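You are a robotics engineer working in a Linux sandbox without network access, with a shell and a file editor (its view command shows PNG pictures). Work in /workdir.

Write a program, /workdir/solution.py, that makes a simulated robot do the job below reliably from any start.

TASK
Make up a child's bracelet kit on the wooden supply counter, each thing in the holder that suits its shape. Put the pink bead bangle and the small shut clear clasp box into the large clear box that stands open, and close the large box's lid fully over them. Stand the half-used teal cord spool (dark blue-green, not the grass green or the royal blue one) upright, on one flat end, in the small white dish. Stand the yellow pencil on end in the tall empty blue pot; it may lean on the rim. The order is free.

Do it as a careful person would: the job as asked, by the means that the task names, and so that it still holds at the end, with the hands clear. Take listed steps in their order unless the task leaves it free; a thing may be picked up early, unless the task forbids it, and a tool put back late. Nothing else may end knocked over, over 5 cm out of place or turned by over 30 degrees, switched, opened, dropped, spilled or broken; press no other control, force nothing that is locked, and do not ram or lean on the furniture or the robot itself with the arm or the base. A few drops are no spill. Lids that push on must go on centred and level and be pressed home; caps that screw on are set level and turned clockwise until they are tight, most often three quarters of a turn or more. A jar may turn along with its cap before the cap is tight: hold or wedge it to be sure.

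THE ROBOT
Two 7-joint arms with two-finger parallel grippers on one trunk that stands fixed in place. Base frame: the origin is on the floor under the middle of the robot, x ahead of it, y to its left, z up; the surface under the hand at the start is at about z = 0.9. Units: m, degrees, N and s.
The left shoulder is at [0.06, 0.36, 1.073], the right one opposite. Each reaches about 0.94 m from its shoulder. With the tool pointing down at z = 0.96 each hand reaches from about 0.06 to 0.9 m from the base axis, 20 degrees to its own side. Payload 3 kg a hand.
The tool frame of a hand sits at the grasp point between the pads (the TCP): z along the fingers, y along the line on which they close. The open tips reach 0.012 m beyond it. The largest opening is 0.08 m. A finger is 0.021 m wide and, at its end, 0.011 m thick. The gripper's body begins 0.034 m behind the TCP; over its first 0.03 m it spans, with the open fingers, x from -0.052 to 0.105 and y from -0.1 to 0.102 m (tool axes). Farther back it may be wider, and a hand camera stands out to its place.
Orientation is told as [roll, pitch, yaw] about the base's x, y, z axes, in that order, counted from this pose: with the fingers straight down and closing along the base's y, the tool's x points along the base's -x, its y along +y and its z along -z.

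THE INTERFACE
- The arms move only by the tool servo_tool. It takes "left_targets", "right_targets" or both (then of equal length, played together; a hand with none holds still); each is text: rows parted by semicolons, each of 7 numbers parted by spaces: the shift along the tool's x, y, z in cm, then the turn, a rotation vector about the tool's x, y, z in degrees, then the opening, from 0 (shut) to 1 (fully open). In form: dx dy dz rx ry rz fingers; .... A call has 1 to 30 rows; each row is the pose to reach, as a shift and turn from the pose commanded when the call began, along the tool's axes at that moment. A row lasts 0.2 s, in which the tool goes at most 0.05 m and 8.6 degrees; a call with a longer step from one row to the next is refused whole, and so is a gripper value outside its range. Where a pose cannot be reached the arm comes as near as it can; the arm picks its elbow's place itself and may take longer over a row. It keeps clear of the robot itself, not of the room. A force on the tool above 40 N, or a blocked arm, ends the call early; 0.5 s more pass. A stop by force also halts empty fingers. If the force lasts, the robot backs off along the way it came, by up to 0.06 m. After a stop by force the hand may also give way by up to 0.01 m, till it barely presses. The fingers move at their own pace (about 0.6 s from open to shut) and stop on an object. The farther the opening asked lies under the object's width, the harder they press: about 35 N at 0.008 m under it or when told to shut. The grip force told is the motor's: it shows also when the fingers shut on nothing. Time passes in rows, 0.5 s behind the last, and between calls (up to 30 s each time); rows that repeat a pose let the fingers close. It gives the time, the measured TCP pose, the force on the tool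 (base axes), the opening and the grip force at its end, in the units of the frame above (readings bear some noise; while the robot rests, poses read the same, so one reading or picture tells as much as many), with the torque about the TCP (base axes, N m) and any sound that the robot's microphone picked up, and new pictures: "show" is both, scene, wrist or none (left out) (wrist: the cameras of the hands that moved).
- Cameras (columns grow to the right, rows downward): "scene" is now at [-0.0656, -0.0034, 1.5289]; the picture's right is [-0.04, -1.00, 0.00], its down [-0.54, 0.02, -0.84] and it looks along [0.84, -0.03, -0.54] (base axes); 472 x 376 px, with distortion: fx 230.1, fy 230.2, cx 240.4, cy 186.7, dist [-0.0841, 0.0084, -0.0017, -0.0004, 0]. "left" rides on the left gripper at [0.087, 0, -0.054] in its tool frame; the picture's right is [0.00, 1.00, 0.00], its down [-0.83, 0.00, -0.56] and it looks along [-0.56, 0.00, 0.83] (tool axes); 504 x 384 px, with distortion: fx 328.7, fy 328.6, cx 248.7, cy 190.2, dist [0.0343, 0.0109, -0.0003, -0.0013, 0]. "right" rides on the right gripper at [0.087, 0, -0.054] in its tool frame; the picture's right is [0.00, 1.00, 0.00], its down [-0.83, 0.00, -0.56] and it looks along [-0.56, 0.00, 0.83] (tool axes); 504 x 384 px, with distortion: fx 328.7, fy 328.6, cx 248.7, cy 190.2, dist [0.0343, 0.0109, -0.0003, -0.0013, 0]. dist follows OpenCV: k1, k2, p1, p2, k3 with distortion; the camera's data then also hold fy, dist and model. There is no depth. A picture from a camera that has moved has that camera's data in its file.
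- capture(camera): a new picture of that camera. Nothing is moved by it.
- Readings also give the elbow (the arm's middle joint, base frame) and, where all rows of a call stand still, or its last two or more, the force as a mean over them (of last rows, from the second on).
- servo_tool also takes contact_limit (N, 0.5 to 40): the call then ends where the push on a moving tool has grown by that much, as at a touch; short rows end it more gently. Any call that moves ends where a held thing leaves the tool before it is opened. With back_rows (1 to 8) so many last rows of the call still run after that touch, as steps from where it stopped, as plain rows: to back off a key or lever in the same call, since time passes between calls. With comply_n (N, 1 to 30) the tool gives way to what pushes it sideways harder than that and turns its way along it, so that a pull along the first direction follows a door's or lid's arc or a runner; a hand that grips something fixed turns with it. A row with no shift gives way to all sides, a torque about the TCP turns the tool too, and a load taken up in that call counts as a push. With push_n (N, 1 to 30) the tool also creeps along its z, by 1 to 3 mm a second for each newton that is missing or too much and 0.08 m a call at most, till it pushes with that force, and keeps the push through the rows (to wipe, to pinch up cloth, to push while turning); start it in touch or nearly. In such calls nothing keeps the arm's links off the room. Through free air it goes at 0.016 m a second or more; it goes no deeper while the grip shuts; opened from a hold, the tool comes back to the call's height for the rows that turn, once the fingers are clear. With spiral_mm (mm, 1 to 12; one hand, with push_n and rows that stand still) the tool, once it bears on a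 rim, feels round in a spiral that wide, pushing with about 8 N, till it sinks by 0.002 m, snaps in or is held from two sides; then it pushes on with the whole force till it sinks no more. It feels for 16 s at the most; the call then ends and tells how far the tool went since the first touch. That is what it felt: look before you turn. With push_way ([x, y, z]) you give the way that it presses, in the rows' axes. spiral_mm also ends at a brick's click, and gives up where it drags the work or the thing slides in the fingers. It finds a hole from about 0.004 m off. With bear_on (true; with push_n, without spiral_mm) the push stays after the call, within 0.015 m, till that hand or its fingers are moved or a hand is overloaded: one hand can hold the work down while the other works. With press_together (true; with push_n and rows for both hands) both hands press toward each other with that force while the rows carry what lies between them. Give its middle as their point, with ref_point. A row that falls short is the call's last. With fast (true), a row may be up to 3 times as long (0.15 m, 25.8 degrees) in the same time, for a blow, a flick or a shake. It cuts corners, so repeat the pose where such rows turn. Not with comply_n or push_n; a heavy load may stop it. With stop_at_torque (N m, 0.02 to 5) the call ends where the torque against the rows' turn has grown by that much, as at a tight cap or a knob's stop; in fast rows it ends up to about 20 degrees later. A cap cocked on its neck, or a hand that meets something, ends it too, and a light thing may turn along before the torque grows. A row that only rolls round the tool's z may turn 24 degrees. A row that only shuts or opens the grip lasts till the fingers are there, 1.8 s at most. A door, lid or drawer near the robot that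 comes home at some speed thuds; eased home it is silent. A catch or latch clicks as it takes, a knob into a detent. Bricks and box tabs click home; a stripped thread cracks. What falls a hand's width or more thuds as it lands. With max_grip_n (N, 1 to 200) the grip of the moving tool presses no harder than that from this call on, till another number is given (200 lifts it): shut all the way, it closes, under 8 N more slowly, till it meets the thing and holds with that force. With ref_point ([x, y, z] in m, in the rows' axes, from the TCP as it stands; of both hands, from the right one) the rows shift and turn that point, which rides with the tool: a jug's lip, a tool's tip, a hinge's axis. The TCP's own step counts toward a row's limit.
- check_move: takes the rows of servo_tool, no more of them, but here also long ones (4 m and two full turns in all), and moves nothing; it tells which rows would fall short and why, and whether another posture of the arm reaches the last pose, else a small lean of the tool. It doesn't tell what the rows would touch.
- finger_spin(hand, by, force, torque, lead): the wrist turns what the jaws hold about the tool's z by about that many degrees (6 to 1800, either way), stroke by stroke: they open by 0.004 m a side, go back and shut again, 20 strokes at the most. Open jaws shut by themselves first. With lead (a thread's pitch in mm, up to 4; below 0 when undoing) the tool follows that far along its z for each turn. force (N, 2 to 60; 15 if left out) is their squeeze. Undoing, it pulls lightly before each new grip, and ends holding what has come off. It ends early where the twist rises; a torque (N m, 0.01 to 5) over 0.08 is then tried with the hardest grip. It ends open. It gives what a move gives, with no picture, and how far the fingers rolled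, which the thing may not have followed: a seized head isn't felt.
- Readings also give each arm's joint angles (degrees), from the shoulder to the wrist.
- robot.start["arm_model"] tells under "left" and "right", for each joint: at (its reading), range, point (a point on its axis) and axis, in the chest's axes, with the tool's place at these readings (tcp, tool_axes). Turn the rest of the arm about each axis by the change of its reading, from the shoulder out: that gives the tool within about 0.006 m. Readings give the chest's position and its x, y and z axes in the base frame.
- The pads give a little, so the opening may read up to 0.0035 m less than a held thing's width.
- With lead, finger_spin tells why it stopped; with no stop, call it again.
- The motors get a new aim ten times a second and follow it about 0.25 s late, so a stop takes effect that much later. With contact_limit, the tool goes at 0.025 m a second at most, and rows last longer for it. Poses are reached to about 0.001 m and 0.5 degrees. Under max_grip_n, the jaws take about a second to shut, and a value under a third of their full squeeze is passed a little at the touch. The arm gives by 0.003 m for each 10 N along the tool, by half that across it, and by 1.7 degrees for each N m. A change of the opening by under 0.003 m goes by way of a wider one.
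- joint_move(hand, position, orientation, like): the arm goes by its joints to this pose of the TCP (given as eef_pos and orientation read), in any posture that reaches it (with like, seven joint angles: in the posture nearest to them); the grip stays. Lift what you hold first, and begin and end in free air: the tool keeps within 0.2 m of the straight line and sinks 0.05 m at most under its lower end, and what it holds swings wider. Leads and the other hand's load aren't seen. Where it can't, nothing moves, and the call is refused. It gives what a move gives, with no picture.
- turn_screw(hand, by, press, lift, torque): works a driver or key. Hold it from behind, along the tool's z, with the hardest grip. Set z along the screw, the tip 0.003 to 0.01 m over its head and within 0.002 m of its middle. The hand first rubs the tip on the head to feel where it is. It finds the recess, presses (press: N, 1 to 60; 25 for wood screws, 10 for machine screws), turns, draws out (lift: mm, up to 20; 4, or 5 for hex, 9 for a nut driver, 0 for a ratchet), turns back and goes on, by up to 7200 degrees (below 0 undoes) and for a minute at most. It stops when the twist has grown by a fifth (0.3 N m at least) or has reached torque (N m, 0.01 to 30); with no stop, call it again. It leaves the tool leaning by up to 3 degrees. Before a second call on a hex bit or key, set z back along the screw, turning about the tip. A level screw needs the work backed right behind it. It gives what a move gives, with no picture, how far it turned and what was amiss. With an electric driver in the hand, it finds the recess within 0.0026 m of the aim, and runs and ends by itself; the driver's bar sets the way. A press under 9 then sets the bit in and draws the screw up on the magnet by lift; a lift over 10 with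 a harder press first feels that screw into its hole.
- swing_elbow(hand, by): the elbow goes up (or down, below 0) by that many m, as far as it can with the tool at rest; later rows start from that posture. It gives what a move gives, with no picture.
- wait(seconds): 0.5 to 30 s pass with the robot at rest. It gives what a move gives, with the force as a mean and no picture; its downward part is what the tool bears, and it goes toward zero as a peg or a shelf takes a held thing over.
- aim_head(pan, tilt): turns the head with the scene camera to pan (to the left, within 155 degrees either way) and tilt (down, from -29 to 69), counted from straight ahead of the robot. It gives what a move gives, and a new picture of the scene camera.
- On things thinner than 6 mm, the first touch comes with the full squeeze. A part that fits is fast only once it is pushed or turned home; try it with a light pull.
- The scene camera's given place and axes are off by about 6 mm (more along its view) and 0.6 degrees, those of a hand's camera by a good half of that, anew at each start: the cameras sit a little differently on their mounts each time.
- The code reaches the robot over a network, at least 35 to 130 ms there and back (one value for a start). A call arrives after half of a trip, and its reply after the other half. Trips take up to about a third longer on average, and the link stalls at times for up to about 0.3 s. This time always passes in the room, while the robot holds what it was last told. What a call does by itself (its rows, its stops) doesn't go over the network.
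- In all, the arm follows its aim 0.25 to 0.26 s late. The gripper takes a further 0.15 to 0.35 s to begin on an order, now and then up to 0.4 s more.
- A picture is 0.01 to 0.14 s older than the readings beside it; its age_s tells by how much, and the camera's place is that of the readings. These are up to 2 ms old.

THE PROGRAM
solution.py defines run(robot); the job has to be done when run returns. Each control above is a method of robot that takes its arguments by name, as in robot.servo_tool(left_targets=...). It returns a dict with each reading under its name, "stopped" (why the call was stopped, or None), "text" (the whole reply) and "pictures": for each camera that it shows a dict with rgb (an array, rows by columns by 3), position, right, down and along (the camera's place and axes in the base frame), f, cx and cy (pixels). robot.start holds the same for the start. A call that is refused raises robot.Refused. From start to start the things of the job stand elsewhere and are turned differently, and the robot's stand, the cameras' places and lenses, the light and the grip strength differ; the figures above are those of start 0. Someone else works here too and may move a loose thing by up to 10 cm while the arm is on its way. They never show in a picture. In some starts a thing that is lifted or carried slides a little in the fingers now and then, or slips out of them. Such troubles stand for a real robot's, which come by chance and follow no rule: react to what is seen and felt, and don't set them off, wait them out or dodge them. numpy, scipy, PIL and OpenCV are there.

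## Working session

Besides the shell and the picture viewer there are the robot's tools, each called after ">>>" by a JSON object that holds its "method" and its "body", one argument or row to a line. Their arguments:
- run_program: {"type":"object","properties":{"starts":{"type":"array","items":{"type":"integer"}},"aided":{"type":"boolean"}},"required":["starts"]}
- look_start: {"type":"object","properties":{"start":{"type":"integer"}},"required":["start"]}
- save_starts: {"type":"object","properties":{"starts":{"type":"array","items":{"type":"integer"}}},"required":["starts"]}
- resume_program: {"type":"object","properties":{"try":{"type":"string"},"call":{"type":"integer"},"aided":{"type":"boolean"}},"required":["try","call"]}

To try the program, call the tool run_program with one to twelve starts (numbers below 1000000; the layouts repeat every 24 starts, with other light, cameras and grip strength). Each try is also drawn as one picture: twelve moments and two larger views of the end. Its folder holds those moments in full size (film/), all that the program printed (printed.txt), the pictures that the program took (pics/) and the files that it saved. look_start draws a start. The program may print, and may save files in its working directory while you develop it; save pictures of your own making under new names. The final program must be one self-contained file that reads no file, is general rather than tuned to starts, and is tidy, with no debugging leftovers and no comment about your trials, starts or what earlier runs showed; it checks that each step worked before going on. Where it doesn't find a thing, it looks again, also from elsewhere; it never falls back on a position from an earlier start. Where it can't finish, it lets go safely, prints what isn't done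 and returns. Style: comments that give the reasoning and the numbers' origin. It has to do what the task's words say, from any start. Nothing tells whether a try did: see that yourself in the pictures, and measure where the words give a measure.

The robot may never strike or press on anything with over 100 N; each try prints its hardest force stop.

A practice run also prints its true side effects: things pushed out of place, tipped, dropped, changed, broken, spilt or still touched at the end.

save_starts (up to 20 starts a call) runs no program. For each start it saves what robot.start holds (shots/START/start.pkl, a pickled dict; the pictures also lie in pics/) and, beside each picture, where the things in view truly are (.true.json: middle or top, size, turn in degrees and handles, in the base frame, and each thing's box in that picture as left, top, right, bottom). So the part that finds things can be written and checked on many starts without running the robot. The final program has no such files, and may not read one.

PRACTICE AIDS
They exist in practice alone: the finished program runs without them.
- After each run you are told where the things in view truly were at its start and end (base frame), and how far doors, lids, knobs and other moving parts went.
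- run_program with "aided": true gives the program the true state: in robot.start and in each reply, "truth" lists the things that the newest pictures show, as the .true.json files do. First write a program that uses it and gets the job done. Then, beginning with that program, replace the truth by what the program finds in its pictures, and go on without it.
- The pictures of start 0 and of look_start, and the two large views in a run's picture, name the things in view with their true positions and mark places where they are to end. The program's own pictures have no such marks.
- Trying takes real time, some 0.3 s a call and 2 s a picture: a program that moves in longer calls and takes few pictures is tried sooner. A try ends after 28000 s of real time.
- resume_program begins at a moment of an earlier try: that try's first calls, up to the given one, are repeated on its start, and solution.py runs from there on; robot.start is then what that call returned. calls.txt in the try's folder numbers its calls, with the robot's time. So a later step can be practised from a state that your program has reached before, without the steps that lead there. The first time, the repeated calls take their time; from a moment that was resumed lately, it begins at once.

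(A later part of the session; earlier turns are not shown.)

```bash
cd /workdir; cat src/3_arm.py src/4_sight.py
```

```text
# ------------------------------------------------------------------------------ the arm

# What a hand holds: the thing's own frame in the tool's frame, and its width between the pads.
Hold = namedtuple("Hold", "name frame width")


def hand_boxes(width):
    """The hand as boxes (low corner, high corner) in the tool's frame, the fingers first.

    Measured on side views: a finger is 12 mm thick over its pad and 26 mm at its root.
    """
    tip, root = width / 2 + 0.012, width / 2 + 0.026
    return np.array([[[-0.0105, -tip, -0.010], [0.0105, tip, TIP]],
                     [[-0.012, -root, -0.034], [0.012, root, -0.014]],
                     [[-0.024, -0.104, -0.125], [0.024, 0.104, -0.034]],     # body
                     [[-0.053, -0.020, -0.085], [0.0, 0.020, -0.042]],       # block on its back
                     [[0.0, -0.016, -0.100], [0.112, 0.016, -0.042]],        # camera and stalk
                     [[-0.040, -0.095, -0.160], [0.040, 0.095, -0.112]]])    # wrist's buttons


class Arm:
    """One arm: a rough model to rank poses by, and the calls that move it."""

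    def __init__(self, robot, side):
        self.robot, self.side = robot, side
        model = robot.start["arm_model"][side]
        joints, tcp = np.array(model["point"]), np.array(model["tcp"])
        along = np.array(model["tool_axes"])[2]
        self.shoulder = joints[0] + robot.start["chest position"]
        self.upper = np.linalg.norm(joints[3] - joints[0])
        self.fore = np.linalg.norm(joints[5] - joints[3])
        self.length = (tcp - joints[5]) @ along
        self.offset = np.linalg.norm(tcp - joints[5] - self.length * along)
        # The last joint's range, as the hand's yaw counted from the arm's own heading.
        self.twists = sorted(-np.sign(np.dot(model["axis"][6], along)) * np.array(model["range"][6]))
        self.home = np.array([0.34, np.copysign(0.42, self.shoulder[1]), TABLE + 0.35, 0, 0, 0])
        self.reading = robot.start
        self.aim = self.measured(0.0)            # the commanded pose, which rows count from
        self.opening = self.width
        self.hold = None
        self.trail = []                          # the way by which it last came

    # ---- model

    def heading(self, point):
        return np.degrees(np.arctan2(point[1] - self.shoulder[1], point[0] - self.shoulder[0]))

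    def poses(self, tool):
        """The poses for this frame of the tool: near the wrist's stops there are two."""
        pose = pose_of(tool, self.heading(tool.origin) + np.mean(self.twists))
        twist = pose[3] - self.heading(tool.origin)
        turns = [t for t in (0, 360, -360) if self.twists[0] - 30 < twist + t < self.twists[1] + 30]
        return [pose + [0, 0, 0, t, 0, 0] for t in turns]

    def skeleton(self, pose):
        """With the elbow up: the wrist's two joints, the elbow, the forearm's axis, spare reach."""
        z = axes(pose)[:, 2]
        head = pose[:3] - self.length * z
        forearm = unit(head - self.shoulder)
        for _ in range(2):
            wrist = head - self.offset * unit(forearm - (forearm @ z) * z)
            span = np.linalg.norm(wrist - self.shoulder)
            out = (wrist - self.shoulder) / span
            up = unit(UP - out[2] * out)
            a = (span ** 2 + self.upper ** 2 - self.fore ** 2) / (2 * span)
            elbow = self.shoulder + a * out + np.sqrt(max(self.upper ** 2 - a * a, 0)) * up
            # The elbow sits off the forearm's axis, which so points 12 degrees lower.
            chord = unit(wrist - elbow)
            forearm = unit(chord - 0.21 * unit(up - (up @ chord) * chord))
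        return head, wrist, elbow, forearm, self.upper + self.fore - span

    def strain(self, pose):
        """0 for an easy pose with the hand upright, more near the limits, infinite beyond them."""
        head, wrist, _, forearm, spare = self.skeleton(pose)
        tool, out = axes(pose), head - wrist
        twist = np.degrees(np.arctan2(-out @ tool[:, 1], -out @ tool[:, 0]))
        rough = pose[3] - self.heading(pose)
        twist = rough + wrap(twist - rough)
        over = max(self.twists[0] - twist, twist - self.twists[1])
        bend = np.degrees(np.arccos(np.clip(forearm @ tool[:, 2], -1, 1)))
        # A swing of the elbow makes up for some 25 degrees beyond the last joint's stop;
        # a wrist that is nearly straight would have to flip.
        if not 0.003 < spare < 0.45 or over > 25 or bend < 15:
            return np.inf
        return (2 * max(0, 1 - spare / 0.04) ** 2 + max(0, over + 15) / 15 + max(0, 40 - bend) / 25
                + np.hypot(*pose[4:]) / 60)

    def bars(self, pose):
        """The links as round bars; the forearm carries its wrist by a blade on its inner side."""
        head, wrist, elbow, forearm, _ = self.skeleton(pose)
        z = axes(pose)[:, 2]
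        side = np.copysign(0.075, -self.shoulder[1]) * unit(np.cross(forearm, z))
        return [(pose[:3] - 0.15 * z, pose[:3] - 0.25 * z, 0.048), (head, wrist, 0.056), (wrist, elbow, 0.06),
                (wrist + side, wrist + side - 0.2 * forearm, 0.05)]

    def clearance(self, pose, cloud, width, hold=None, fingers=True):
        """The least distance of hand, wrist, forearm and held thing from a cloud of points.

        The counter counts for all but the fingers and the held thing, which have to touch it.
        """
        tool, boxes = frame_of(pose), hand_boxes(width)
        middle, half = boxes.mean(1), (boxes[:, 1] - boxes[:, 0]) / 2
        heights = pose[2] + middle @ tool.axes[2] - half @ np.abs(tool.axes[2]) - TABLE
        least = heights[2:].min() if heights[0] > -0.002 else heights[0]
        local = tool.local(cloud)
        local = local[np.einsum("ij,ij->i", local, local) < 0.25 ** 2]
        if len(local):
            first = 0 if fingers else 2
            gaps = np.maximum(np.abs(local[:, None] - middle[first:]) - half[first:], 0)
            least = min(least, np.sqrt(np.einsum("ijk,ijk->ij", gaps, gaps).min()))
            if hold:
                offsets = np.abs(hold.frame.local(local) - HALF[hold.name] * UP)
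                if hold.name in ROUND:
                    offsets[:, 0], offsets[:, 1] = np.hypot(offsets[:, 0], offsets[:, 1]), 0
                gaps = np.maximum(offsets - HALF[hold.name], 0)
                least = min(least, np.sqrt(np.einsum("ij,ij->i", gaps, gaps).min()))
        bars = self.bars(pose)
        tall = cloud[cloud[:, 2] > min(bars[0][0][2], bars[1][1][2]) - 0.11]
        for a, b, radius in bars:
            least = min(least, min(a[2], b[2]) - radius - TABLE)
            if len(tall):
                d = tall - a
                d = d - np.clip(d @ (b - a) / ((b - a) @ (b - a)), 0, 1)[:, None] * (b - a)
                least = min(least, np.sqrt(np.einsum("ij,ij->i", d, d).min()) - radius)
        return least

    def fingers(self):
        """The bodies that the hand's own camera cannot see through."""
        half = self.width / 2
        tip = corners((-0.0105, half - 0.002, -0.012), (0.007, half + 0.015, TIP))
        stem = np.vstack([corners((-0.0105, half + 0.008, -0.012), (0.007, half + 0.017, 0)),
                          corners((-0.012, half + 0.012, -0.04), (0.009, half + 0.03, -0.034))])
        return [self.tool.place(body * [1, side, 1]) for body in (tip, stem) for side in (1, -1)]

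    def bodies(self):
        """The bodies that the head's camera cannot see through."""
        ball = corners((-0.8,) * 3, (0.8,) * 3)
        return ([self.tool.place(corners(*box)) for box in hand_boxes(self.width)]
                + [np.vstack([a + radius * ball, b + radius * ball]) for a, b, radius in self.bars(self.aim)])

    # ---- readings and moves

    @property
    def width(self):
        return self.reading[self.side + "_grip_width"]

    @property
    def tool(self):
        turn = Rotation.from_euler("xyz", self.reading[self.side + "_orientation"], degrees=True)
        return Frame(np.array(self.reading[self.side + "_eef_pos"]), turn.as_matrix() @ DOWN)

    def measured(self, near_yaw):
        return pose_of(self.tool, near_yaw)

    def rows(self, poses):
        """The targets' text for these poses, counted from the commanded one."""
        start, turn, rows = frame_of(self.aim), np.zeros(3), []
        for pose in poses:
            # Past half a turn the vector has to grow on, not flip to the short way round.
            short = rotvec(start.axes.T @ axes(pose))
            turn = min(short, short - 360 * unit(short), key=lambda v, last=turn: np.linalg.norm(v - last))
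            rows.append([*(100 * start.local(pose[:3])), *turn, np.clip(self.opening / OPENING, 0, 1)])
        return {self.side + "_targets": "; ".join(" ".join(f"{v:.3f}" for v in row) for row in rows)}

    def reaches(self, poses):
        """Whether the robot's own check lets the arm run through these poses."""
        rows = [p for a, b in zip([self.aim] + poses, poses) for p in blend(a, b, 0.5, 45)]
        if len(rows) > 30:
            rows = [rows[i] for i in np.linspace(0, len(rows) - 1, 30).round().astype(int)]
        try:
            return "every row is in reach" in self.robot.check_move(**self.rows(rows))["text"]
        except self.robot.Refused:
            return False

    def move(self, poses, opening=None, stride=0.03, rest=1, **options):
        """Runs through the poses; tells whether it got to the last one.

        The arm follows 0.25 s late, so each pose is given twice, lest the corner be cut.
        """
        if opening is not None:
            self.opening = opening
        rows = []
        for a, b in zip([self.aim] + poses, poses):
            rows += blend(a, b, stride, 7.5) + [b]
        rows = rows[:-1] + rows[-1:] * rest
        # 22 rows stay under half a turn; a touch is best felt for in one call of up to 30.
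        calls = int(np.ceil(len(rows) / (30 if "contact_limit" in options else 22)))
        for part in np.array_split(np.array(rows), calls):
            self.reading = self.robot.servo_tool(**self.rows(part), **options)
            if self.reading["stopped"] or "out of reach" in self.reading["text"]:
                nearest = min([self.aim, *part], key=lambda pose: apart(self.measured(pose[3]), pose))
                self.aim = self.measured(nearest[3])
                return False
            # Readings scatter by 1 mm round the commanded pose: going half the way to
            # them keeps our count of it from drifting, without taking on their noise.
            self.aim = (part[-1] + self.measured(part[-1][3])) / 2
        return True

    def follow(self, way, opening=None):
        """Runs along a planned way, more gently with a load."""
        self.trail = [self.aim] + way[:-1]
        return self.move(way, opening, 0.025 if self.hold else 0.035)

    def feel(self, pose, force=3.0):
        """Creeps toward a pose; tells whether it met something on the way.

        The knock at a touch grows with the speed: it goes as slowly as one call allows.
        """
        stride = np.clip(np.linalg.norm(pose[:3] - self.aim[:3]) / 29, 0.0015, 0.003)
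        self.move([pose], stride=stride, rest=0, contact_limit=force)
        return bool(self.reading["stopped"])

    def grip(self, force):
        """Shuts in place; under a force limit the jaws need up to 1.4 s."""
        self.move([self.aim], 0.0, rest=7, max_grip_n=force)

    def set_fingers(self, opening):
        """Brings the empty fingers to an opening in place, and waits till they are there."""
        for _ in range(3):
            self.move([self.aim], opening, rest=3, max_grip_n=200)
            if abs(self.width - opening) < 0.003:
                break


# ----------------------------------------------------------------- where the things are

Shot = namedtuple("Shot", "picture side tool fingers load")
LANDMARKS = ("jar", "bottle", "lamp")     # tall things that are only to be kept clear of


def is_plain(found, least=0.8, shown=0.5):
    """Whether a fit is the thing itself: other things and bare wood match by 0.7 at most."""
    return found.match >= least and found.shown > shown


def around(frame, reach):
    return np.clip(frame.origin[:2], *COUNTER + [[reach], [-reach]]) + [[-reach], [reach]]


class Sight:
    """Takes the pictures, and keeps where each thing was last seen."""

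    def __init__(self, robot, arms):
        self.robot, self.arms = robot, arms
        self.at = {}                      # each thing's frame
        self.unsure = set()               # those that are no longer where they were seen
        self.lid = None                   # how far the large box is open
        self.mounts = {arm.side: [] for arm in arms}
        self.head_shift = np.zeros(3)
        self.wood = np.zeros(ground(COUNTER).shape[:2], bool)

    # ---- pictures

    def shoot(self, arm):
        picture = self.robot.capture(camera=arm.side)["pictures"][arm.side]
        tool, mounts = arm.tool, self.mounts[arm.side]
        # A hand's camera sits some mm off its given place; its own fingertips show by how much.
        if len(mounts) < 5 and (arm.width > OPENING - 0.001 or not mounts):
            tips = fit([View(picture)], FINGERTIPS, tool, [0.013, 0.013, 0.013, 0, 0, 0])
            mounts.append(tips.frame.local(tool.origin))
        # The bangle and the pencil hide next to nothing.
        bulky = arm.hold and arm.hold.name in ("clasp", "spool")
        load = [(tool @ arm.hold.frame).place(hull(arm.hold.name))] if bulky else []
        return Shot(picture, arm.side, tool, arm.fingers(), load)

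    def view(self, shot):
        return View(shot.picture, shot.fingers + shot.load, shot.tool.axes @ np.median(self.mounts[shot.side], 0))

    def head_view(self):
        picture = self.robot.capture(camera="scene")["pictures"]["scene"]
        return View(picture, [body for arm in self.arms for body in arm.bodies()], self.head_shift)

    # ---- what is where

    def knows(self, name):
        return name in self.at and name not in self.unsure

    def is_in(self, name):
        """Whether a thing is in its holder as asked, by where the two were last seen."""
        if not (self.knows(name) and HOLDER[name] in self.at):
            return False
        inside = self.at[HOLDER[name]].inverse @ self.at[name]
        points = inside.place(hull(name))
        foot = points[points[:, 2].argmin()]
        if name == "spool":
            return inside.tilt < 10 and np.hypot(*inside.origin[:2]) < 0.018
        if name == "pencil":
            return abs(inside.axes[2, 0]) > 0.6 and np.hypot(*foot[:2]) < POT_FOOT_R + 0.01
        # Sight is good to 3 mm from close by, and to twice that from afar.
        within = np.abs([points.mean(0)[:2], foot[:2]]) < BOX_INNER + [[-0.005], [0.007]]
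        return within.all() and foot[2] < BOX[2] - 0.008

    def sticks_out(self, name):
        """Whether a thing in the large box leans on its wall and stands over the rim."""
        return HOLDER[name] == "box" and self.at[name].place(hull(name))[:, 2].max() > TABLE + BOX[2] + 0.002

    def covered(self, x, y, radius):
        """The share of a round patch that is not the counter's bare wood."""
        return 1 - self.wood[np.linalg.norm(ground(COUNTER) - [x, y, TABLE], axis=2) < radius].mean()

    def note(self, name, frame):
        """Takes down a thing's place; what it holds has gone along with it."""
        for content in HOLDER:
            if HOLDER[content] == name and self.is_in(content):
                self.at[content] = frame @ self.at[name].inverse @ self.at[content]
        self.at[name] = frame
        self.unsure.discard(name)

    # ---- finding

    def chart(self, shots):
        """Finds all things in pictures of the whole counter."""
        views, head = [self.view(shot) for shot in shots], self.head_view()
        value, seen = sum(view.sample(Part("wood", ground(COUNTER)), 0, 1) for view in views)
        self.wood = value > 0.4 * seen
        for name in LANDMARKS:
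            # Keeping clear of a wrong place does less harm than knowing of none.
            if name not in self.at:
                self.at[name] = search(views + [head], SHAPES[name], COUNTER, YAWS.get(name, [0]))[0].frame
        for name in ("box", "dish", "pot", *HOLDER):
            # What is in its holder was seen there from closer by than a survey gets.
            if not (name in HOLDER and self.is_in(name)):
                self.find(views, name, COUNTER)
        # What the things to be carried hide will be bare once they have gone.
        for name in filter(self.knows, HOLDER):
            offsets = np.abs(self.at[name].local(ground(COUNTER)))[..., :2]
            self.wood |= (offsets < HALF[name][:2] + HALF[name][2] + 0.015).all(2)
        # The head's camera is the rougher one: it is set right on the pot, which it has to watch.
        if self.knows("pot"):
            found = fit([head], SHAPES["pot"], self.at["pot"], [0.03, 0.03, 0, 0, 0, 0])
            if is_plain(found, 0.7):
                self.head_shift = self.head_shift + self.at["pot"].origin - found.frame.origin

    def find(self, views, name, area):
        """Looks for a thing anywhere in an area; tells whether it was found.

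        Failing that on the whole counter, the best of the doubtful fits is taken down as a place
        to keep clear of and to look at closely.
        """
        doubtful = []
        for found, least in self.guesses(views, name, area):
            if is_plain(found, least, shown=0.7):
                self.note(name, self.hinged(views, found.frame) if name == "box" else found.frame)
                return True
            doubtful.append((found.match * found.shown - least, found.frame))
        self.unsure.add(name)
        if area is COUNTER:
            lack, frame = max(doubtful, key=lambda pair: pair[0])
            if name not in self.at or (name in HOLDER and lack > -0.2):
                self.at[name] = self.hinged(views, frame) if name == "box" else frame
        return False

    def track(self, views, name):
        """Renews a thing's place from views of where it was; tells whether they show it."""
        last, shape, reach = self.at[name], SHAPES[name], [0.02, 0.02, 0, 0, 0, 12 * (name in YAWS)]
        if name == "box":
            shape = shape + moved(LID, hinge(self.lid))
        elif name == "spool" and last.tilt > 10:
            # The shape shows the end that faces the camera.  On its side, the spool's x is upright.
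            last = last @ OTHER_END if last.local(views[-1].eye)[2] < SPOOL_H / 2 else last
            shape, reach = TIPPED, [0, 0.012, 0.012, 12, 0, 0]
        found = fit(views, shape, last, reach)
        if name == "pencil":
            # A glint can pass for its ferrule: a change of ends or a shift along it has to fit
            # clearly better than what was known.  Its yellow part is 6 mm off its middle.
            firm = fit(views, SHAPES[name], last, [0.004, *reach[1:]])
            turned = fit(views, SHAPES[name], firm.frame @ step(x=0.012, yaw=180), [0.006, 0.004, 0, 0, 0, 3])
            found = [firm, turned, found][np.argmax([firm.match, turned.match - 0.025, found.match - 0.05])]
        # Someone else may have moved it by up to 10 cm.  A pencil that was let go may stand or
        # lie, and a box that was only suspected may have its lid on either side.
        if not is_plain(found) or (name in ("pencil", "box") and name in self.unsure):
            return self.find(views, name, around(last, 0.13))
        self.note(name, found.frame)
        return True

    def watch_pot(self, view):
        """Renews the pot's place from the head's view; tells whether it is known.

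        Where an arm hides the pot, its last place has to do.  That also stands where the two
        agree within the 12 mm by which this camera may err: the hands' cameras are the finer ones.
        """
        last = self.at["pot"]
        there = rate([view], SHAPES["pot"], last)[1] < 0.6 or self.track([view], "pot")
        if self.at["pot"].is_near(last, 0.012, 1):
            self.at["pot"] = last
        return there

    def guesses(self, views, name, area):
        """Yields fits of a thing, each with the match that it needs: the freer a fit, the more."""
        if name == "pencil" and "pot" in self.at:
            # It takes two views that agree: from one side it might be lying behind the pot.
            # Those that have it end on tell nothing.
            telling = [view for view in views if is_plain(self.standing([view]), shown=0.7)]
            if len(telling) > 1:
                yield self.standing(telling), 0.8
            if telling and len(views) == 1:
                return
        fits = search(views, SHAPES[name], area, YAWS.get(name, [0]))
        yield from ((found, 0.8) for found in fits)
        if name == "spool":
            yield self.tipped(views, area), 0.93
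        elif name in HOLDER:
            # It may lean on something, by up to the height of the large box.
            reach = [0.025, 0.025, 0.018, 40, 40, 20 * (name in YAWS)]
            for found in fits[:2]:
                found = fit(views, SHAPES[name], found.frame @ step(z=0.018), reach)
                # Depth is told poorly: what seems sunk into the counter is so much nearer.
                sunk = max(TABLE - found.frame.place(hull(name))[:, 2].min(), 0)
                back = views[-1].eye - found.frame.origin
                yield found._replace(frame=step(*back * sunk / back[2]) @ found.frame), 0.95

    def tipped(self, views, area):
        """The best fit of the spool as it lies on its side, or leans on the dish's rim by about 50 degrees."""
        cord = search(views, CORD, area, [0])[0].frame.place(0.035 * UP)
        in_dish = "dish" in self.at and np.hypot(*(cord - self.at["dish"].origin)[:2]) < DISH_R

        def seated(middle, turn):
            """One camera does not tell the depth, but the spool has to touch what it lies on."""
            height = TABLE + DISH_FLOOR * in_dish - ((hull("spool") - SPOOL_H / 2 * UP) @ turn[2]).min()
            back = views[-1].eye - middle
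            return Frame(middle + back * (height - middle[2]) / back[2], turn) @ step(z=-SPOOL_H / 2)

        # A flange hides some of the cord, and the dish's rim can pass for one: so each direction
        # gets a try of its own, from all round the cord that shows.
        middles, fits = [cord, *circle(0.008, 0, 6) + cord, *circle(0.016, 0, 10) + cord], []
        for yaw, tilt in itertools.product(range(0, 360, 45), (90, 50)[:1 + in_dish]):
            frames = [seated(middle, rot(z=yaw + turn) @ rot(y=tilt)) for middle in middles for turn in (-15, 0, 15)]
            frame = best_of(views, TIPPED, frames, 0.003)[1].frame
            for _ in range(2):
                found = fit(views, TIPPED, frame, [0.005, 0.008, 0.005, 15, 6 * (tilt < 90), 0])
                frame = seated(found.frame.place(SPOOL_H / 2 * UP), found.frame.axes)
            fits.append(found._replace(frame=frame))
        return max(fits, key=lambda found: found.match * found.shown)

    def standing(self, views):
        """The best fit of the pencil with its foot in the pot and its shaft on the rim."""
        pot, frames = fit(views, SHAPES["pot"], self.at["pot"], [0.015, 0.015, 0, 0, 0, 0]).frame, []
        feet = np.vstack([circle(0.024, 0.004, 8), circle(0.042, 0.004, 16)])
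        for foot, rim in itertools.product(feet, circle(POT_R - 0.006, POT_H, 48)):
            x, y, z = rim - foot
            turn = rot(z=np.degrees(np.arctan2(y, x))) @ rot(y=-np.degrees(np.arctan2(z, np.hypot(x, y))))
            frames.append(pot @ Frame(foot, turn))
        found = fit(views, SHAFT, best_of(views, SHAFT, frames, 0.003)[1].frame, [0, 0.005, 0.005, 0, 3, 3])
        return found._replace(frame=found.frame @ step(x=PENCIL_L / 2, z=-PENCIL_D / 2))

    def hinged(self, views, box):
        """The large box's frame turned so that the hinge is on its +y side."""
        both = [box, box @ step(yaw=180)]
        if self.lid is not None and self.lid < 90:
            return min(both, key=lambda frame: abs(wrap(frame.yaw - self.at["box"].yaw)))
        # Only beyond upright does the lid stand open by itself.
        options = list(itertools.product(both, range(92, 132, 2)))
        box, self.lid = options[best_of(views, LID, [frame @ hinge(angle) for frame, angle in options], 0.003)[0]]
        return box

    def read_lid(self, views):
        """Renews the lid's angle; tells whether the views show the lid."""
        angles = [*range(0, 16, 2), *range(60, 172, 2)]
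        k, found = best_of(views, LID, [self.at["box"] @ hinge(angle) for angle in angles], 0.003)
        if is_plain(found):
            self.lid = angles[k]
        return is_plain(found)

    def read_hold(self, arm, view):
        """Renews how the held thing sits: between the pads it can slide and turn."""
        hold, tool = arm.hold, arm.tool
        shape, error = moved(HELD[hold.name], hold.frame), 0.008 if hold.name == "pencil" else 0.002
        firm = fit([view], shape, tool, [error, error, error, 2, 2, 2])
        slid = fit([view], shape, tool, [0.012, error, 0.012, 4, 32, 4])
        # One camera tells depth poorly, so a slide is only believed where it fits clearly better.
        if is_plain(slid) and slid.match > firm.match + 0.06:
            shift = tool.inverse @ slid.frame
            if hold.name == "pencil":
                shift = shift._replace(origin=np.zeros(3))      # that much is the head camera's own error
            arm.hold = hold._replace(frame=shift @ hold.frame)
```

```bash
cd /workdir; cat src/5_plan.py
```

```text
# ------------------------------------------------------------------- what is in the way

def tube(foot, top, height, base=0.0, centre=(0.0, 0.0), stretch=1.0):
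    """Points about 1 cm apart on the wall of a round thing."""
    shares = np.linspace(0, 1, int(height / 0.014) + 2)
    count = int(2 * np.pi * max(foot, top) * max(stretch, 1) / 0.011) + 4
    return np.vstack([circle(foot + s * (top - foot), base + s * height, count, centre, stretch) for s in shares])


def plate(a, b, c):
    """Points about 1 cm apart on the rectangle with the corner a and its neighbours b and c."""
    a, b, c = np.array([a, b, c], float)
    u, v = (np.linspace(0, 1, int(np.linalg.norm(e - a) / 0.011) + 2) for e in (b, c))
    return (a + u[:, None, None] * (b - a) + v[None, :, None] * (c - a)).reshape(-1, 3)


def walls(x, y, z):
    ends = [(-x, -y), (x, -y), (x, y), (-x, y)]
    return np.vstack([plate((*a, z), (*b, z), (*a, 0.008)) for a, b in zip(ends, ends[1:] + ends)])


def top_face(half):
    return plate(half * [-1, -1, 2], half * [1, -1, 2], half * [-1, 1, 2])


# Each thing as points in its own frame.  The lamp's shade hangs 0.195 m before its foot.
BODIES = {
    "box": walls(*BOX * [0.5, 0.5, 1]),
    "clasp": top_face(HALF["clasp"]),
    "bangle": circle(RING_R + 0.003, BEAD, 20),
    "spool": tube(SPOOL_R, SPOOL_R, SPOOL_H),
    "dish": tube(0.033, DISH_R, DISH_H),
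    "pencil": top_face(HALF["pencil"]),
    "pot": tube(POT_FOOT_R, POT_R, POT_H),
    "jar": np.vstack([tube(0.038, 0.038, 0.102), circle(0.02, 0.102, 10)]),
    "bottle": np.vstack([tube(0.032, 0.032, 0.16, stretch=1.8), tube(0.022, 0.022, 0.11, 0.16, stretch=2.7)]),
    "lamp": np.vstack([tube(0.087, 0.08, 0.022), line((0, 0, 0.02), (0.03, 0, 0.28), 20),
                       line((0.03, 0, 0.28), (-0.14, 0, 0.42), 15), tube(0.075, 0.04, 0.16, 0.3, (-0.195, 0))]),
}
# The catch's tab stands out 8 mm from the inner side of the lid's free edge.
LID_BODY = np.vstack([plate((-BOX[0] / 2, 0, 0.003), (BOX[0] / 2, 0, 0.003), (-BOX[0] / 2, -BOX[1], 0.003)),
                      line((-0.01, -BOX[1], -0.008), (0.01, -BOX[1], -0.008), 3)])
HEIGHTS = TABLE + np.array([0.0, 0.09, 0.125, 0.16, 0.2, 0.24, 0.29, 0.35])


def find_route(arm, start, end, cloud, width, hold=None, detours=0):
    """The lowest clear way between two poses, as a list of poses, or None.

    Low ways come first, so that a thing which slips has not far to fall.  Besides rising,
    a way may draw back toward the robot, which gives reach and leads round tall things.
    Where none of these is clear, so many random detours are tried.
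    """
    ends = [(p, arm.clearance(p, cloud, width, hold) - 0.003) for p in (start, end)]

    def is_clear(pose):
        # 2.5 cm covers the errors of sight and of following; close by the ends less has to do.
        need = min(0.025, *(gap + 0.15 * apart(pose, p) for p, gap in ends))
        return ((apart(pose, start) < 0.04 or np.isfinite(arm.strain(pose)))
                and arm.clearance(pose, cloud, width, hold) >= need)

    @functools.cache
    def leg_is_clear(a, b):
        poses = blend(np.array(a), np.array(b), 0.025, 12)
        return all(map(is_clear, poses[::-4])) and all(map(is_clear, poses))

    def via(pose, height, back=0.0, ease=0.0):
        turned = pose + ease * (start + end - 2 * pose)
        return np.array([max(pose[0] - back, min(pose[0], 0.55)), pose[1], max(pose[2], height), *turned[3:]])

    def ways():
        kinds = itertools.product(HEIGHTS, (0.0, 0.07, 0.15, 0.26), (0.0, 0.4), (False, True), (False, True))
        for height, back, ease, rise_first, sink_last in sorted(kinds, key=lambda k: k[0] + 0.4 * k[1] + 0.1 * k[2]):
            yield ([via(start, height)] * rise_first + [via(p, height, back, ease) for p in (start, end)]
                   + [via(end, height)] * sink_last + [end])
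        random = np.random.default_rng(0)
        leaving, coming = [start], [end]
        for _ in range(detours):
            for poses in (leaving, coming):
                pose = poses[0] + random.normal([-0.05, 0, 0.08, 0, 0, 0], [0.07, 0.08, 0.06, 25, 12, 12])
                if leg_is_clear(tuple(poses[0]), tuple(pose)):
                    poses.append(pose)
        yield from ([a, b, end] for a, b in sorted(itertools.product(leaving, coming), key=lambda p: apart(*p))[:detours])

    for poses in ways():
        way = [b for a, b in zip([start] + poses, poses) if apart(a, b) > 1e-6] or [end]
        if all(leg_is_clear(tuple(a), tuple(b)) for a, b in zip([start] + way, way)):
            return way
    return None


Option = namedtuple("Option", "cost arm poses extra", defaults=(None,))


def cheapest(options, cloud, width):
    """Yields the feasible options, the best first.

    The arm's strain and the want of room add to the cost.  As they only ever add, they are
    worked out for an option only when it has come to the front of the queue.
    """
    def crowding(arm, pose):
        # Sight is good to some 3 mm from close by.
        gap = arm.clearance(pose, cloud, width)
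        return 4 * max(0, 1 - gap / 0.025) ** 2 if gap >= 0.004 else np.inf

    tests = [Arm.strain, crowding]
    queue = [(option.cost, number, 0) for number, option in enumerate(options)]
    heapq.heapify(queue)
    while queue:
        cost, number, passed = heapq.heappop(queue)
        option, worst = options[number], 0.0
        if passed == len(tests):
            yield option._replace(cost=cost)
            continue
        for pose in reversed(option.poses):
            worst = max(worst, tests[passed](option.arm, pose))
            if worst == np.inf:
                break
        else:
            heapq.heappush(queue, (cost + worst, number, passed + 1))


# ---------------------------------------------------------------------- grips and goals

# How the thing will be held, the opening to come down with, and the squeeze.
Grip = namedtuple("Grip", "cost hold opening force")
# The frame at which a thing is to be let go, and the shift to where it comes in from.
Goal = namedtuple("Goal", "cost frame lift")


def pitched(yaw, pitch):
    """Tool axes with level pads; a pitch above 0 lowers the camera's side of the hand."""
    return rot(z=yaw) @ rot(y=-pitch) @ DOWN


def tip_height(pitch):
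    """How high the grasp point is when a corner of the fingertips is 1 mm over the counter."""
    a = np.radians(abs(pitch))
    return TIP * np.cos(a) + FINGER_HALF * np.sin(a) + 0.001


def grips_for(name):
    """All the ways to take hold of a thing."""
    def grip(cost, point, yaw, pitch, width, opening, force):
        tool = Frame(np.array(point, float), pitched(yaw, pitch))
        return Grip(cost, Hold(name, tool.inverse, width), opening, force)

    if name == "clasp":
        # Across its width; only where that fails across its length, which leaves 6 mm a side.
        # 15 N hold it and do not spring its lid.
        for pitch in (0, 8, -8, 16, -16, 24, -24, -31, -38):
            for slide in (0, 0.012, -0.012):
                yield grip(40 * abs(slide), (slide, 0, tip_height(pitch)), 0, pitch, CLASP[1], 0.068, 15)
            yield grip(1, (0, 0, tip_height(pitch)), 90, pitch, CLASP[0], OPENING, 15)
    elif name == "bangle":
        # One finger inside the ring and one outside: so it can be laid close to a wall.
        for pitch, side in itertools.product((0, 10, -10, 22, -22, -34), (1, -1)):
            yield grip(0, (0, side * RING_R, tip_height(pitch)), 0, pitch, BEAD, 0.036, 20)
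    elif name == "spool":
        # By its upper flange, so that the fingers stay over the rim of the dish.  The steep
        # pitches serve for a spool on its side: they keep the camera off the counter both there and upright.
        for pitch in (0, 12, -12, 22, -22, -32, -42, 38, -66):
            yield grip(0, (0, 0, SPOOL_H - 0.002), 0, pitch, 2 * SPOOL_R, OPENING, 20)
        # One that lies in the dish can only be lifted out by its ends, over the rim.
        for pitch in (0, 15, -15):
            tool = ON_ITS_SIDE.inverse @ Frame((2 * SPOOL_R + 0.001) * UP, pitched(90, pitch))
            yield Grip(3, Hold(name, tool.inverse, SPOOL_H), OPENING, 20)
    else:
        # Near the end that will be on top, the fingers slanting toward the other one: the
        # hand then stays over the pot's rim and need not be laid flat.  The +x end goes down.
        for back, slant, side in itertools.product((0.06, 0.045), (0, 12, 24), (1, -1)):
            yield grip((24 - 2 * slant) / 30 + 20 * (0.06 - back), (-back, 0, tip_height(slant)),
                       90 - 90 * side, side * slant, PENCIL_D, 0.036, 25)


def likenesses(name):
    """The turns that leave a thing's outline as it is, with a cost for each."""
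    if name == "pencil":
        return [(0.0, step(yaw=180)), (0.8, step())]        # rather on its rubber than on its point
    spins = [step(yaw=yaw) for yaw in range(0, 360, 15 if name in ROUND else 180)]
    ends = [step(), OTHER_END] if name == "spool" else [step()]
    return [(0.0, end @ spin) for end in ends for spin in spins]


def box_goals(hold, box, free_end, floor):
    """Places in the large box: for the bangle toward its free end (+1 or -1 along x).

    The hand's long body has to run along the hinge, the camera away from the lid, and the
    fingers' thick roots need 3 cm to the end walls: so both grasp points lie near the
    middle, a little to the front.  A thing may land slightly tipped; it then settles.
    """
    x = free_end * (0.033 if hold.name == "bangle" else -0.008)
    for flip, skew, tip in itertools.product((90, -90), range(-21, 22, 7), range(-12, 13, 4)):
        lying = rot(x=tip) @ rot(z=flip + skew)
        tool = Frame(np.zeros(3), lying) @ hold.frame.inverse
        if tool.axes[1, 0] > -0.7 or (hold.name == "bangle" and tool.origin[0] * free_end > 0):
            continue
        low = (hull(hold.name) @ lying.T).min(0)
        for spare, fall, cost in ((0.010, 0.0, 0.0), (0.006, 0.0, 0.3), (0.006, 0.01, 1.5), (0.014, 0.01, 1.5)):
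            origin = np.array([x, spare - BOX_INNER[1] - low[1], floor + fall - low[2]])
            yield Goal(cost + abs(skew) / 14 + abs(tip) / 10, box @ Frame(origin, lying), (0.057 - floor - fall) * UP)


def pot_goals(hold, pot):
    """The pencil goes in over the pot's middle, and ends leaning 11 degrees, 6 mm short of the rim.

    Let go, it only nods onto the rim, and stands too steep for its foot to slide away.  It had
    best lean on one of the pads: leaning along them, it turns in the grip as its foot bears.
    """
    for toward, spin in itertools.product(range(0, 360, 45), range(0, 360, 20)):
        side = pot @ step(yaw=toward)
        frame = (side @ Frame(np.array([0.026, 0, 0.004]), rot(y=11) @ rot(z=spin) @ rot(y=90))
                 @ step(x=-PENCIL_L / 2, z=-PENCIL_D / 2))
        tool = frame @ hold.frame.inverse
        if tool.axes[2, 2] < -0.09:
            yield Goal(2 * (tool.axes[:, 2] @ side.axes[:, 0]) ** 2, frame, side.axes @ [-0.026, 0, POT_H + 0.02])


# ----------------------------------------------------------------------------- planning

# aside: the thing is only to be set down on the way.
Plan = namedtuple("Plan", "arm grip start pose aside")
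# Angles that the lid is pushed to; its hinge holds it up to 45 degrees off upright.
SHUT, AJAR, WIDE = 10, 70, 126


class Planner:
    """Works out the moves from what was last seen.  Each kind comes as a ranked choice."""

    def __init__(self, sight, arms):
        self.sight, self.at, self.arms = sight, sight.at, arms
        self.failed = []                  # poses at which a grip or a landing went wrong

    def cloud(self, without=(), lid=None):
        """Points on all that stands on the counter, the lid as it is or at a given angle."""
        without = [*without, *(arm.hold.name for arm in self.arms if arm.hold)]
        parts = [np.zeros((1, 3))] + [frame.place(BODIES[name]) for name, frame in self.at.items() if name not in without]
        if "box" in self.at and "lid" not in without:
            parts.append((self.at["box"] @ hinge(lid or self.sight.lid)).place(LID_BODY))
        return np.vstack(parts)

    def route(self, arm, pose, opening=0.0, detours=0):
        return find_route(arm, arm.aim, pose, self.cloud(), max(arm.width, opening), arm.hold, detours)

    def routed(self, options, opening=0.0):
        """Yields those of the first options to whose first pose there is a clear way, with that way."""
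        options = list(itertools.islice(options, 12))
        for count, detours in ((12, 0), (4, 100)):
            for option in options[:count]:
                way = self.route(option.arm, option.poses[0], opening, detours)
                if way:
                    yield option, way

    def doubt(self, pose):
        """What went wrong once is tried another way first."""
        return sum(apart(pose, other) < 0.02 for other in self.failed)

    # ---- where things are to go

    def along_box(self, name):
        return self.at["box"].local(self.at[name].place(hull(name)))

    def free_end(self):
        """The end of the large box (+1 or -1 along its x) that is left for the bangle."""
        for name, sign in (("clasp", -1), ("bangle", 1)):
            if self.sight.is_in(name):
                return sign if self.along_box(name)[:, 0].mean() > 0 else -sign
        shoulder = min((arm.shoulder for arm in self.arms), key=lambda s: abs(s[1] - self.at["box"].origin[1]))
        return 1 if self.at["box"].local(shoulder)[0] > 0 else -1

    def room(self, name):
        """How far from the large box's middle a thing in it keeps, toward its own end."""
        return (self.along_box(name)[:, 0] * self.free_end() * (1 if name == "bangle" else -1)).min()

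    def goals(self, hold):
        holder = self.at[HOLDER[hold.name]]
        if hold.name == "spool":
            return [Goal(0, holder @ step(z=DISH_FLOOR, yaw=yaw), 0.075 * UP) for yaw in range(0, 360, 12)]
        if hold.name == "pencil":
            return list(pot_goals(hold, holder))
        # Where the other thing leaves no room, this one goes on top: 25 mm in all, in 34.
        other = "clasp" if hold.name == "bangle" else "bangle"
        crowded = self.sight.is_in(other) and self.room(other) < 0.019
        return list(box_goals(hold, holder, self.free_end(), BOX_FLOOR + crowded * 2 * HALF[other][2]))

    def stops(self, name):
        """Places to put a thing down on the way: on bare wood, in easy reach, well off all else."""
        others, holder, stops = self.cloud([name])[:, :2], self.at[HOLDER[name]], []
        for x, y in itertools.product(np.arange(0.5, 0.76, 0.04), np.arange(-0.44, 0.33, 0.04)):
            room, covered = np.hypot(*(others - [x, y]).T).min(), self.sight.covered(x, y, HALF[name][0] + 0.03)
            if room > HALF[name][0] + 0.025 and covered < 0.08:
                cost = 20 * max(0, 0.13 - room) + 40 * covered + 4 * np.hypot(*(holder.origin[:2] - [x, y]))
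                stops.append((cost, x, y))
        # Best turned as it is to lie in its holder.
        postures = [(0, step())] + [(6, ON_ITS_SIDE)] * (name == "spool")
        return [Goal(cost + more + abs(wrap(turn, 180)) / 60, step(x, y, TABLE, holder.yaw + 90 + turn) @ posture, 0.05 * UP)
                for cost, x, y in sorted(stops)[:8] for turn in range(0, 360, 30) for more, posture in postures]

    def landings(self, arm, hold, goals, aside=False, lid=None):
        """Yields the options to set a held thing down: the pose above and the pose of release."""
        options = [Option(goal.cost + self.doubt(pose), arm, [shifted(pose, goal.lift), pose])
                   for goal in goals for pose in arm.poses(goal.frame @ hold.frame.inverse)]
        # The fingers pass close over the dish's rim, but always the same way.
        cloud = self.cloud([hold.name] + ["dish"] * (hold.name == "spool" and not aside), lid)
        return cheapest(options, cloud, hold.width + 0.006)

    def lid_is_in_the_way(self):
        """Whether the hand would get into the large box much better with the lid wide open."""
        def cost(lid):
            return min((option.cost for grip in grips_for("bangle") for arm in self.arms for option in
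                        itertools.islice(self.landings(arm, grip.hold, self.goals(grip.hold), lid=lid), 1)), default=99)
        return self.sight.lid < WIDE - 12 and cost(None) > cost(WIDE) + 1.2

    # ---- whole moves

    def transfers(self, name, aside):
        """Yields plans to bring a thing to its holder or to a stop, each with all of its poses."""
        cloud, stops, pairs = self.cloud([name]), aside and self.stops(name), []
        frames = [(cost, self.at[name] @ turn) for cost, turn in likenesses(name)]
        for arm, grip in itertools.product(self.arms, grips_for(name)):
            tools = [(cost, frame @ grip.hold.frame.inverse) for cost, frame in frames]
            options = [Option(grip.cost + cost + short + self.doubt(pose), arm, [backed(pose, run_up), pose])
                       for cost, tool in tools if tool.axes[2, 2] < -0.5 for pose in arm.poses(tool)
                       for run_up, short in ((0.08, 0), (0.045, 1))]
            takes = list(itertools.islice(cheapest(options, cloud, grip.opening), 4))
            if takes:
                puts = self.landings(arm, grip.hold, stops if aside else self.goals(grip.hold), aside)
                for take, put in itertools.product(takes, itertools.islice(puts, 4)):
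                    turning = abs(take.poses[1][3] - put.poses[1][3]) / 150 + abs(take.poses[1][3] - arm.aim[3]) / 500
                    pairs.append((take.cost + put.cost + turning, Plan(arm, grip, *take.poses, aside), put.poses))
        pairs = [pair[1:] for pair in sorted(pairs, key=lambda pair: pair[0])]
        for count, detours in ((25, 0), (4, 100)):
            for plan, (above, pose) in pairs[:count]:
                hold, lifted = plan.grip.hold, shifted(plan.pose, 0.035 * UP)
                there = self.route(plan.arm, plan.start, plan.grip.opening, detours=detours)
                carry = there and find_route(plan.arm, lifted, above, cloud, hold.width, hold, detours)
                if carry:
                    yield plan, [*there, plan.pose, lifted, *carry, pose]

    def carries(self, arm, aside):
        """Ways to bring the held thing to its place, the nearer ones first."""
        goals = self.stops(arm.hold.name) if aside else self.goals(arm.hold)
        options = itertools.islice(self.landings(arm, arm.hold, goals, aside), 24)
        return self.routed(sorted(options, key=lambda option: option.cost + 4 * apart(option.poses[0], arm.aim)))

    def lookouts(self, arms, name, used):
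        """Ways to bring a thing's last place into the middle of a hand camera's view.

        used: the places of the cameras that have looked already.
        """
        target, options = self.at[name].origin, []
        # The fingers take up the picture's foot, so the thing is best 28 degrees off their line.
        for arm, distance, yaw, pitch in itertools.product(arms, (0.28, 0.36), range(0, 360, 30), (0, 20, 40, -15)):
            tool = pitched(yaw, pitch)
            sight_line = tool @ rot(y=-28) @ UP
            camera = target - distance * sight_line
            if name == "pencil" and abs(sight_line @ self.at[name].axes[:, 0]) > 0.9:
                continue                  # it would be seen end on
            for pose in arm.poses(Frame(camera - tool @ CAMERA, tool)):
                if all(np.linalg.norm(camera - other) > 0.14 for other in used):
                    options.append(Option(4 * apart(pose, arm.aim) + abs(pitch) / 40, arm, [pose]))
        return self.routed(cheapest(options, self.cloud(), OPENING))

    def shoves(self):
        """Ways to slide the clasp box to its end of the large box with the shut fingers."""
        box, end, options = self.at["box"], -self.free_end(), []
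        # The fingers' side is 12 mm from their middle; they start 8 mm off and stop 3 mm early.
        start, stop = self.room("clasp") - 0.02, BOX_INNER[0] - CLASP[1] - 0.015
        y = self.along_box("clasp")[:, 1].mean()
        kinds = itertools.product(self.arms, range(-40, 25, 8), (0, 4, 7), (0, 10, -10), (0, -0.008))
        for arm, pitch, roll, skew, side in kinds:
            # Leaning back gives reach; the hand then has to be higher, to pass over the end wall.
            height = BOX_FLOOR + 0.003 + 0.0005 * roll + tip_height(pitch)
            tool = Frame(np.array([end * start, y + side, height]), rot(y=-end * roll) @ pitched(90 + skew, pitch))
            for pose in arm.poses(box @ tool):
                poses = [shifted(pose, 0.045 * UP), pose, shifted(pose, end * (stop - start) * box.axes[:, 0])]
                options.append(Option(abs(skew) / 10 + 100 * abs(side) + 4 * apart(pose, arm.aim), arm, poses))
        return self.routed(cheapest(options, self.cloud(["clasp"]), 0.0))

    def swings(self, angle):
        """Ways to push the lid round to an angle with the fingertips, near its free edge.

        The fingers are shut.  Only to bring the lid ajar they are open, and the farther one
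        pulls it: that reaches 7 cm more.  The poses are: above, beside the lid, along its arc.
        """
        box, lid, options = self.at["box"], self.sight.lid, []
        side, opening = -1 if angle == WIDE else 1, OPENING * (angle == AJAR)
        lids = [box @ hinge(a) for a in np.linspace(lid, angle, int(abs(lid - angle) / 12) + 2)]
        for x, radius in itertools.product((0, 0.035, -0.035, 0.06, -0.06), (0.092, 0.1)):
            # The lid's face is 4 mm off its hinge, and the fingers' side 12 mm off their middle.
            # They end 2 cm from the free edge, so as not to slide off it.
            radii = np.linspace(radius, 0.09, len(lids))
            tips = [frame.place([x, -r, 0.002 + side * 0.014]) for frame, r in zip(lids, radii)]
            for arm, lean, yaw in itertools.product(self.arms, (0, 12, 24, 34, 44), range(0, 360, 20)):
                tool = rot(z=arm.heading(box.origin)) @ rot(y=-lean) @ rot(z=yaw) @ DOWN
                _, closing, (_, along, across) = tool.T @ lids[0].axes
                if opening and abs(closing[0]) > 0.35:
                    continue
                # Fingers that slant across the lid's edge have to start farther from its face.
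                gap = (0.015 + (BOX[1] - radius) * max(side * across, 0)) / max(along, 0.4)
                start = tips[0] + side * gap * lids[0].axes[:, 2]
                finger = [0, np.sign(closing[2]) * (opening and opening / 2 + 0.012), TIP]
                for first in arm.poses(Frame(start - tool @ finger, tool)):
                    arc = [shifted(first, tip - start) for tip in [start] + tips]
                    above = backed(first, 0.035 + opening / 2)
                    cost = lean / 30 + 15 * abs(x) + 70 * radius + abs(first[3] - arm.aim[3]) / 200 + self.doubt(first)
                    options.append(Option(cost, arm, [above, first, arc[len(arc) // 2], arc[-1]], arc))
        points = [frame.place(LID_BODY) for frame in lids[:1] + lids]

        def is_neat(arm, arc):
            """The hand comes in clear of the lid, and only the fingers touch it as it turns."""
            return (all(arm.clearance(backed(arc[0], by), points[0], 0.0, fingers=not opening) > 0.004 for by in (0, 0.018))
                    and all(arm.clearance(pose, near, 0.0, fingers=False) > 0.006 for pose, near in zip(arc, points)))

        return self.routed((option._replace(poses=option.poses[:1] + option.extra)
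                            for option in cheapest(options, self.cloud(["lid"]), opening)
                            if is_neat(option.arm, option.extra)), opening)
```

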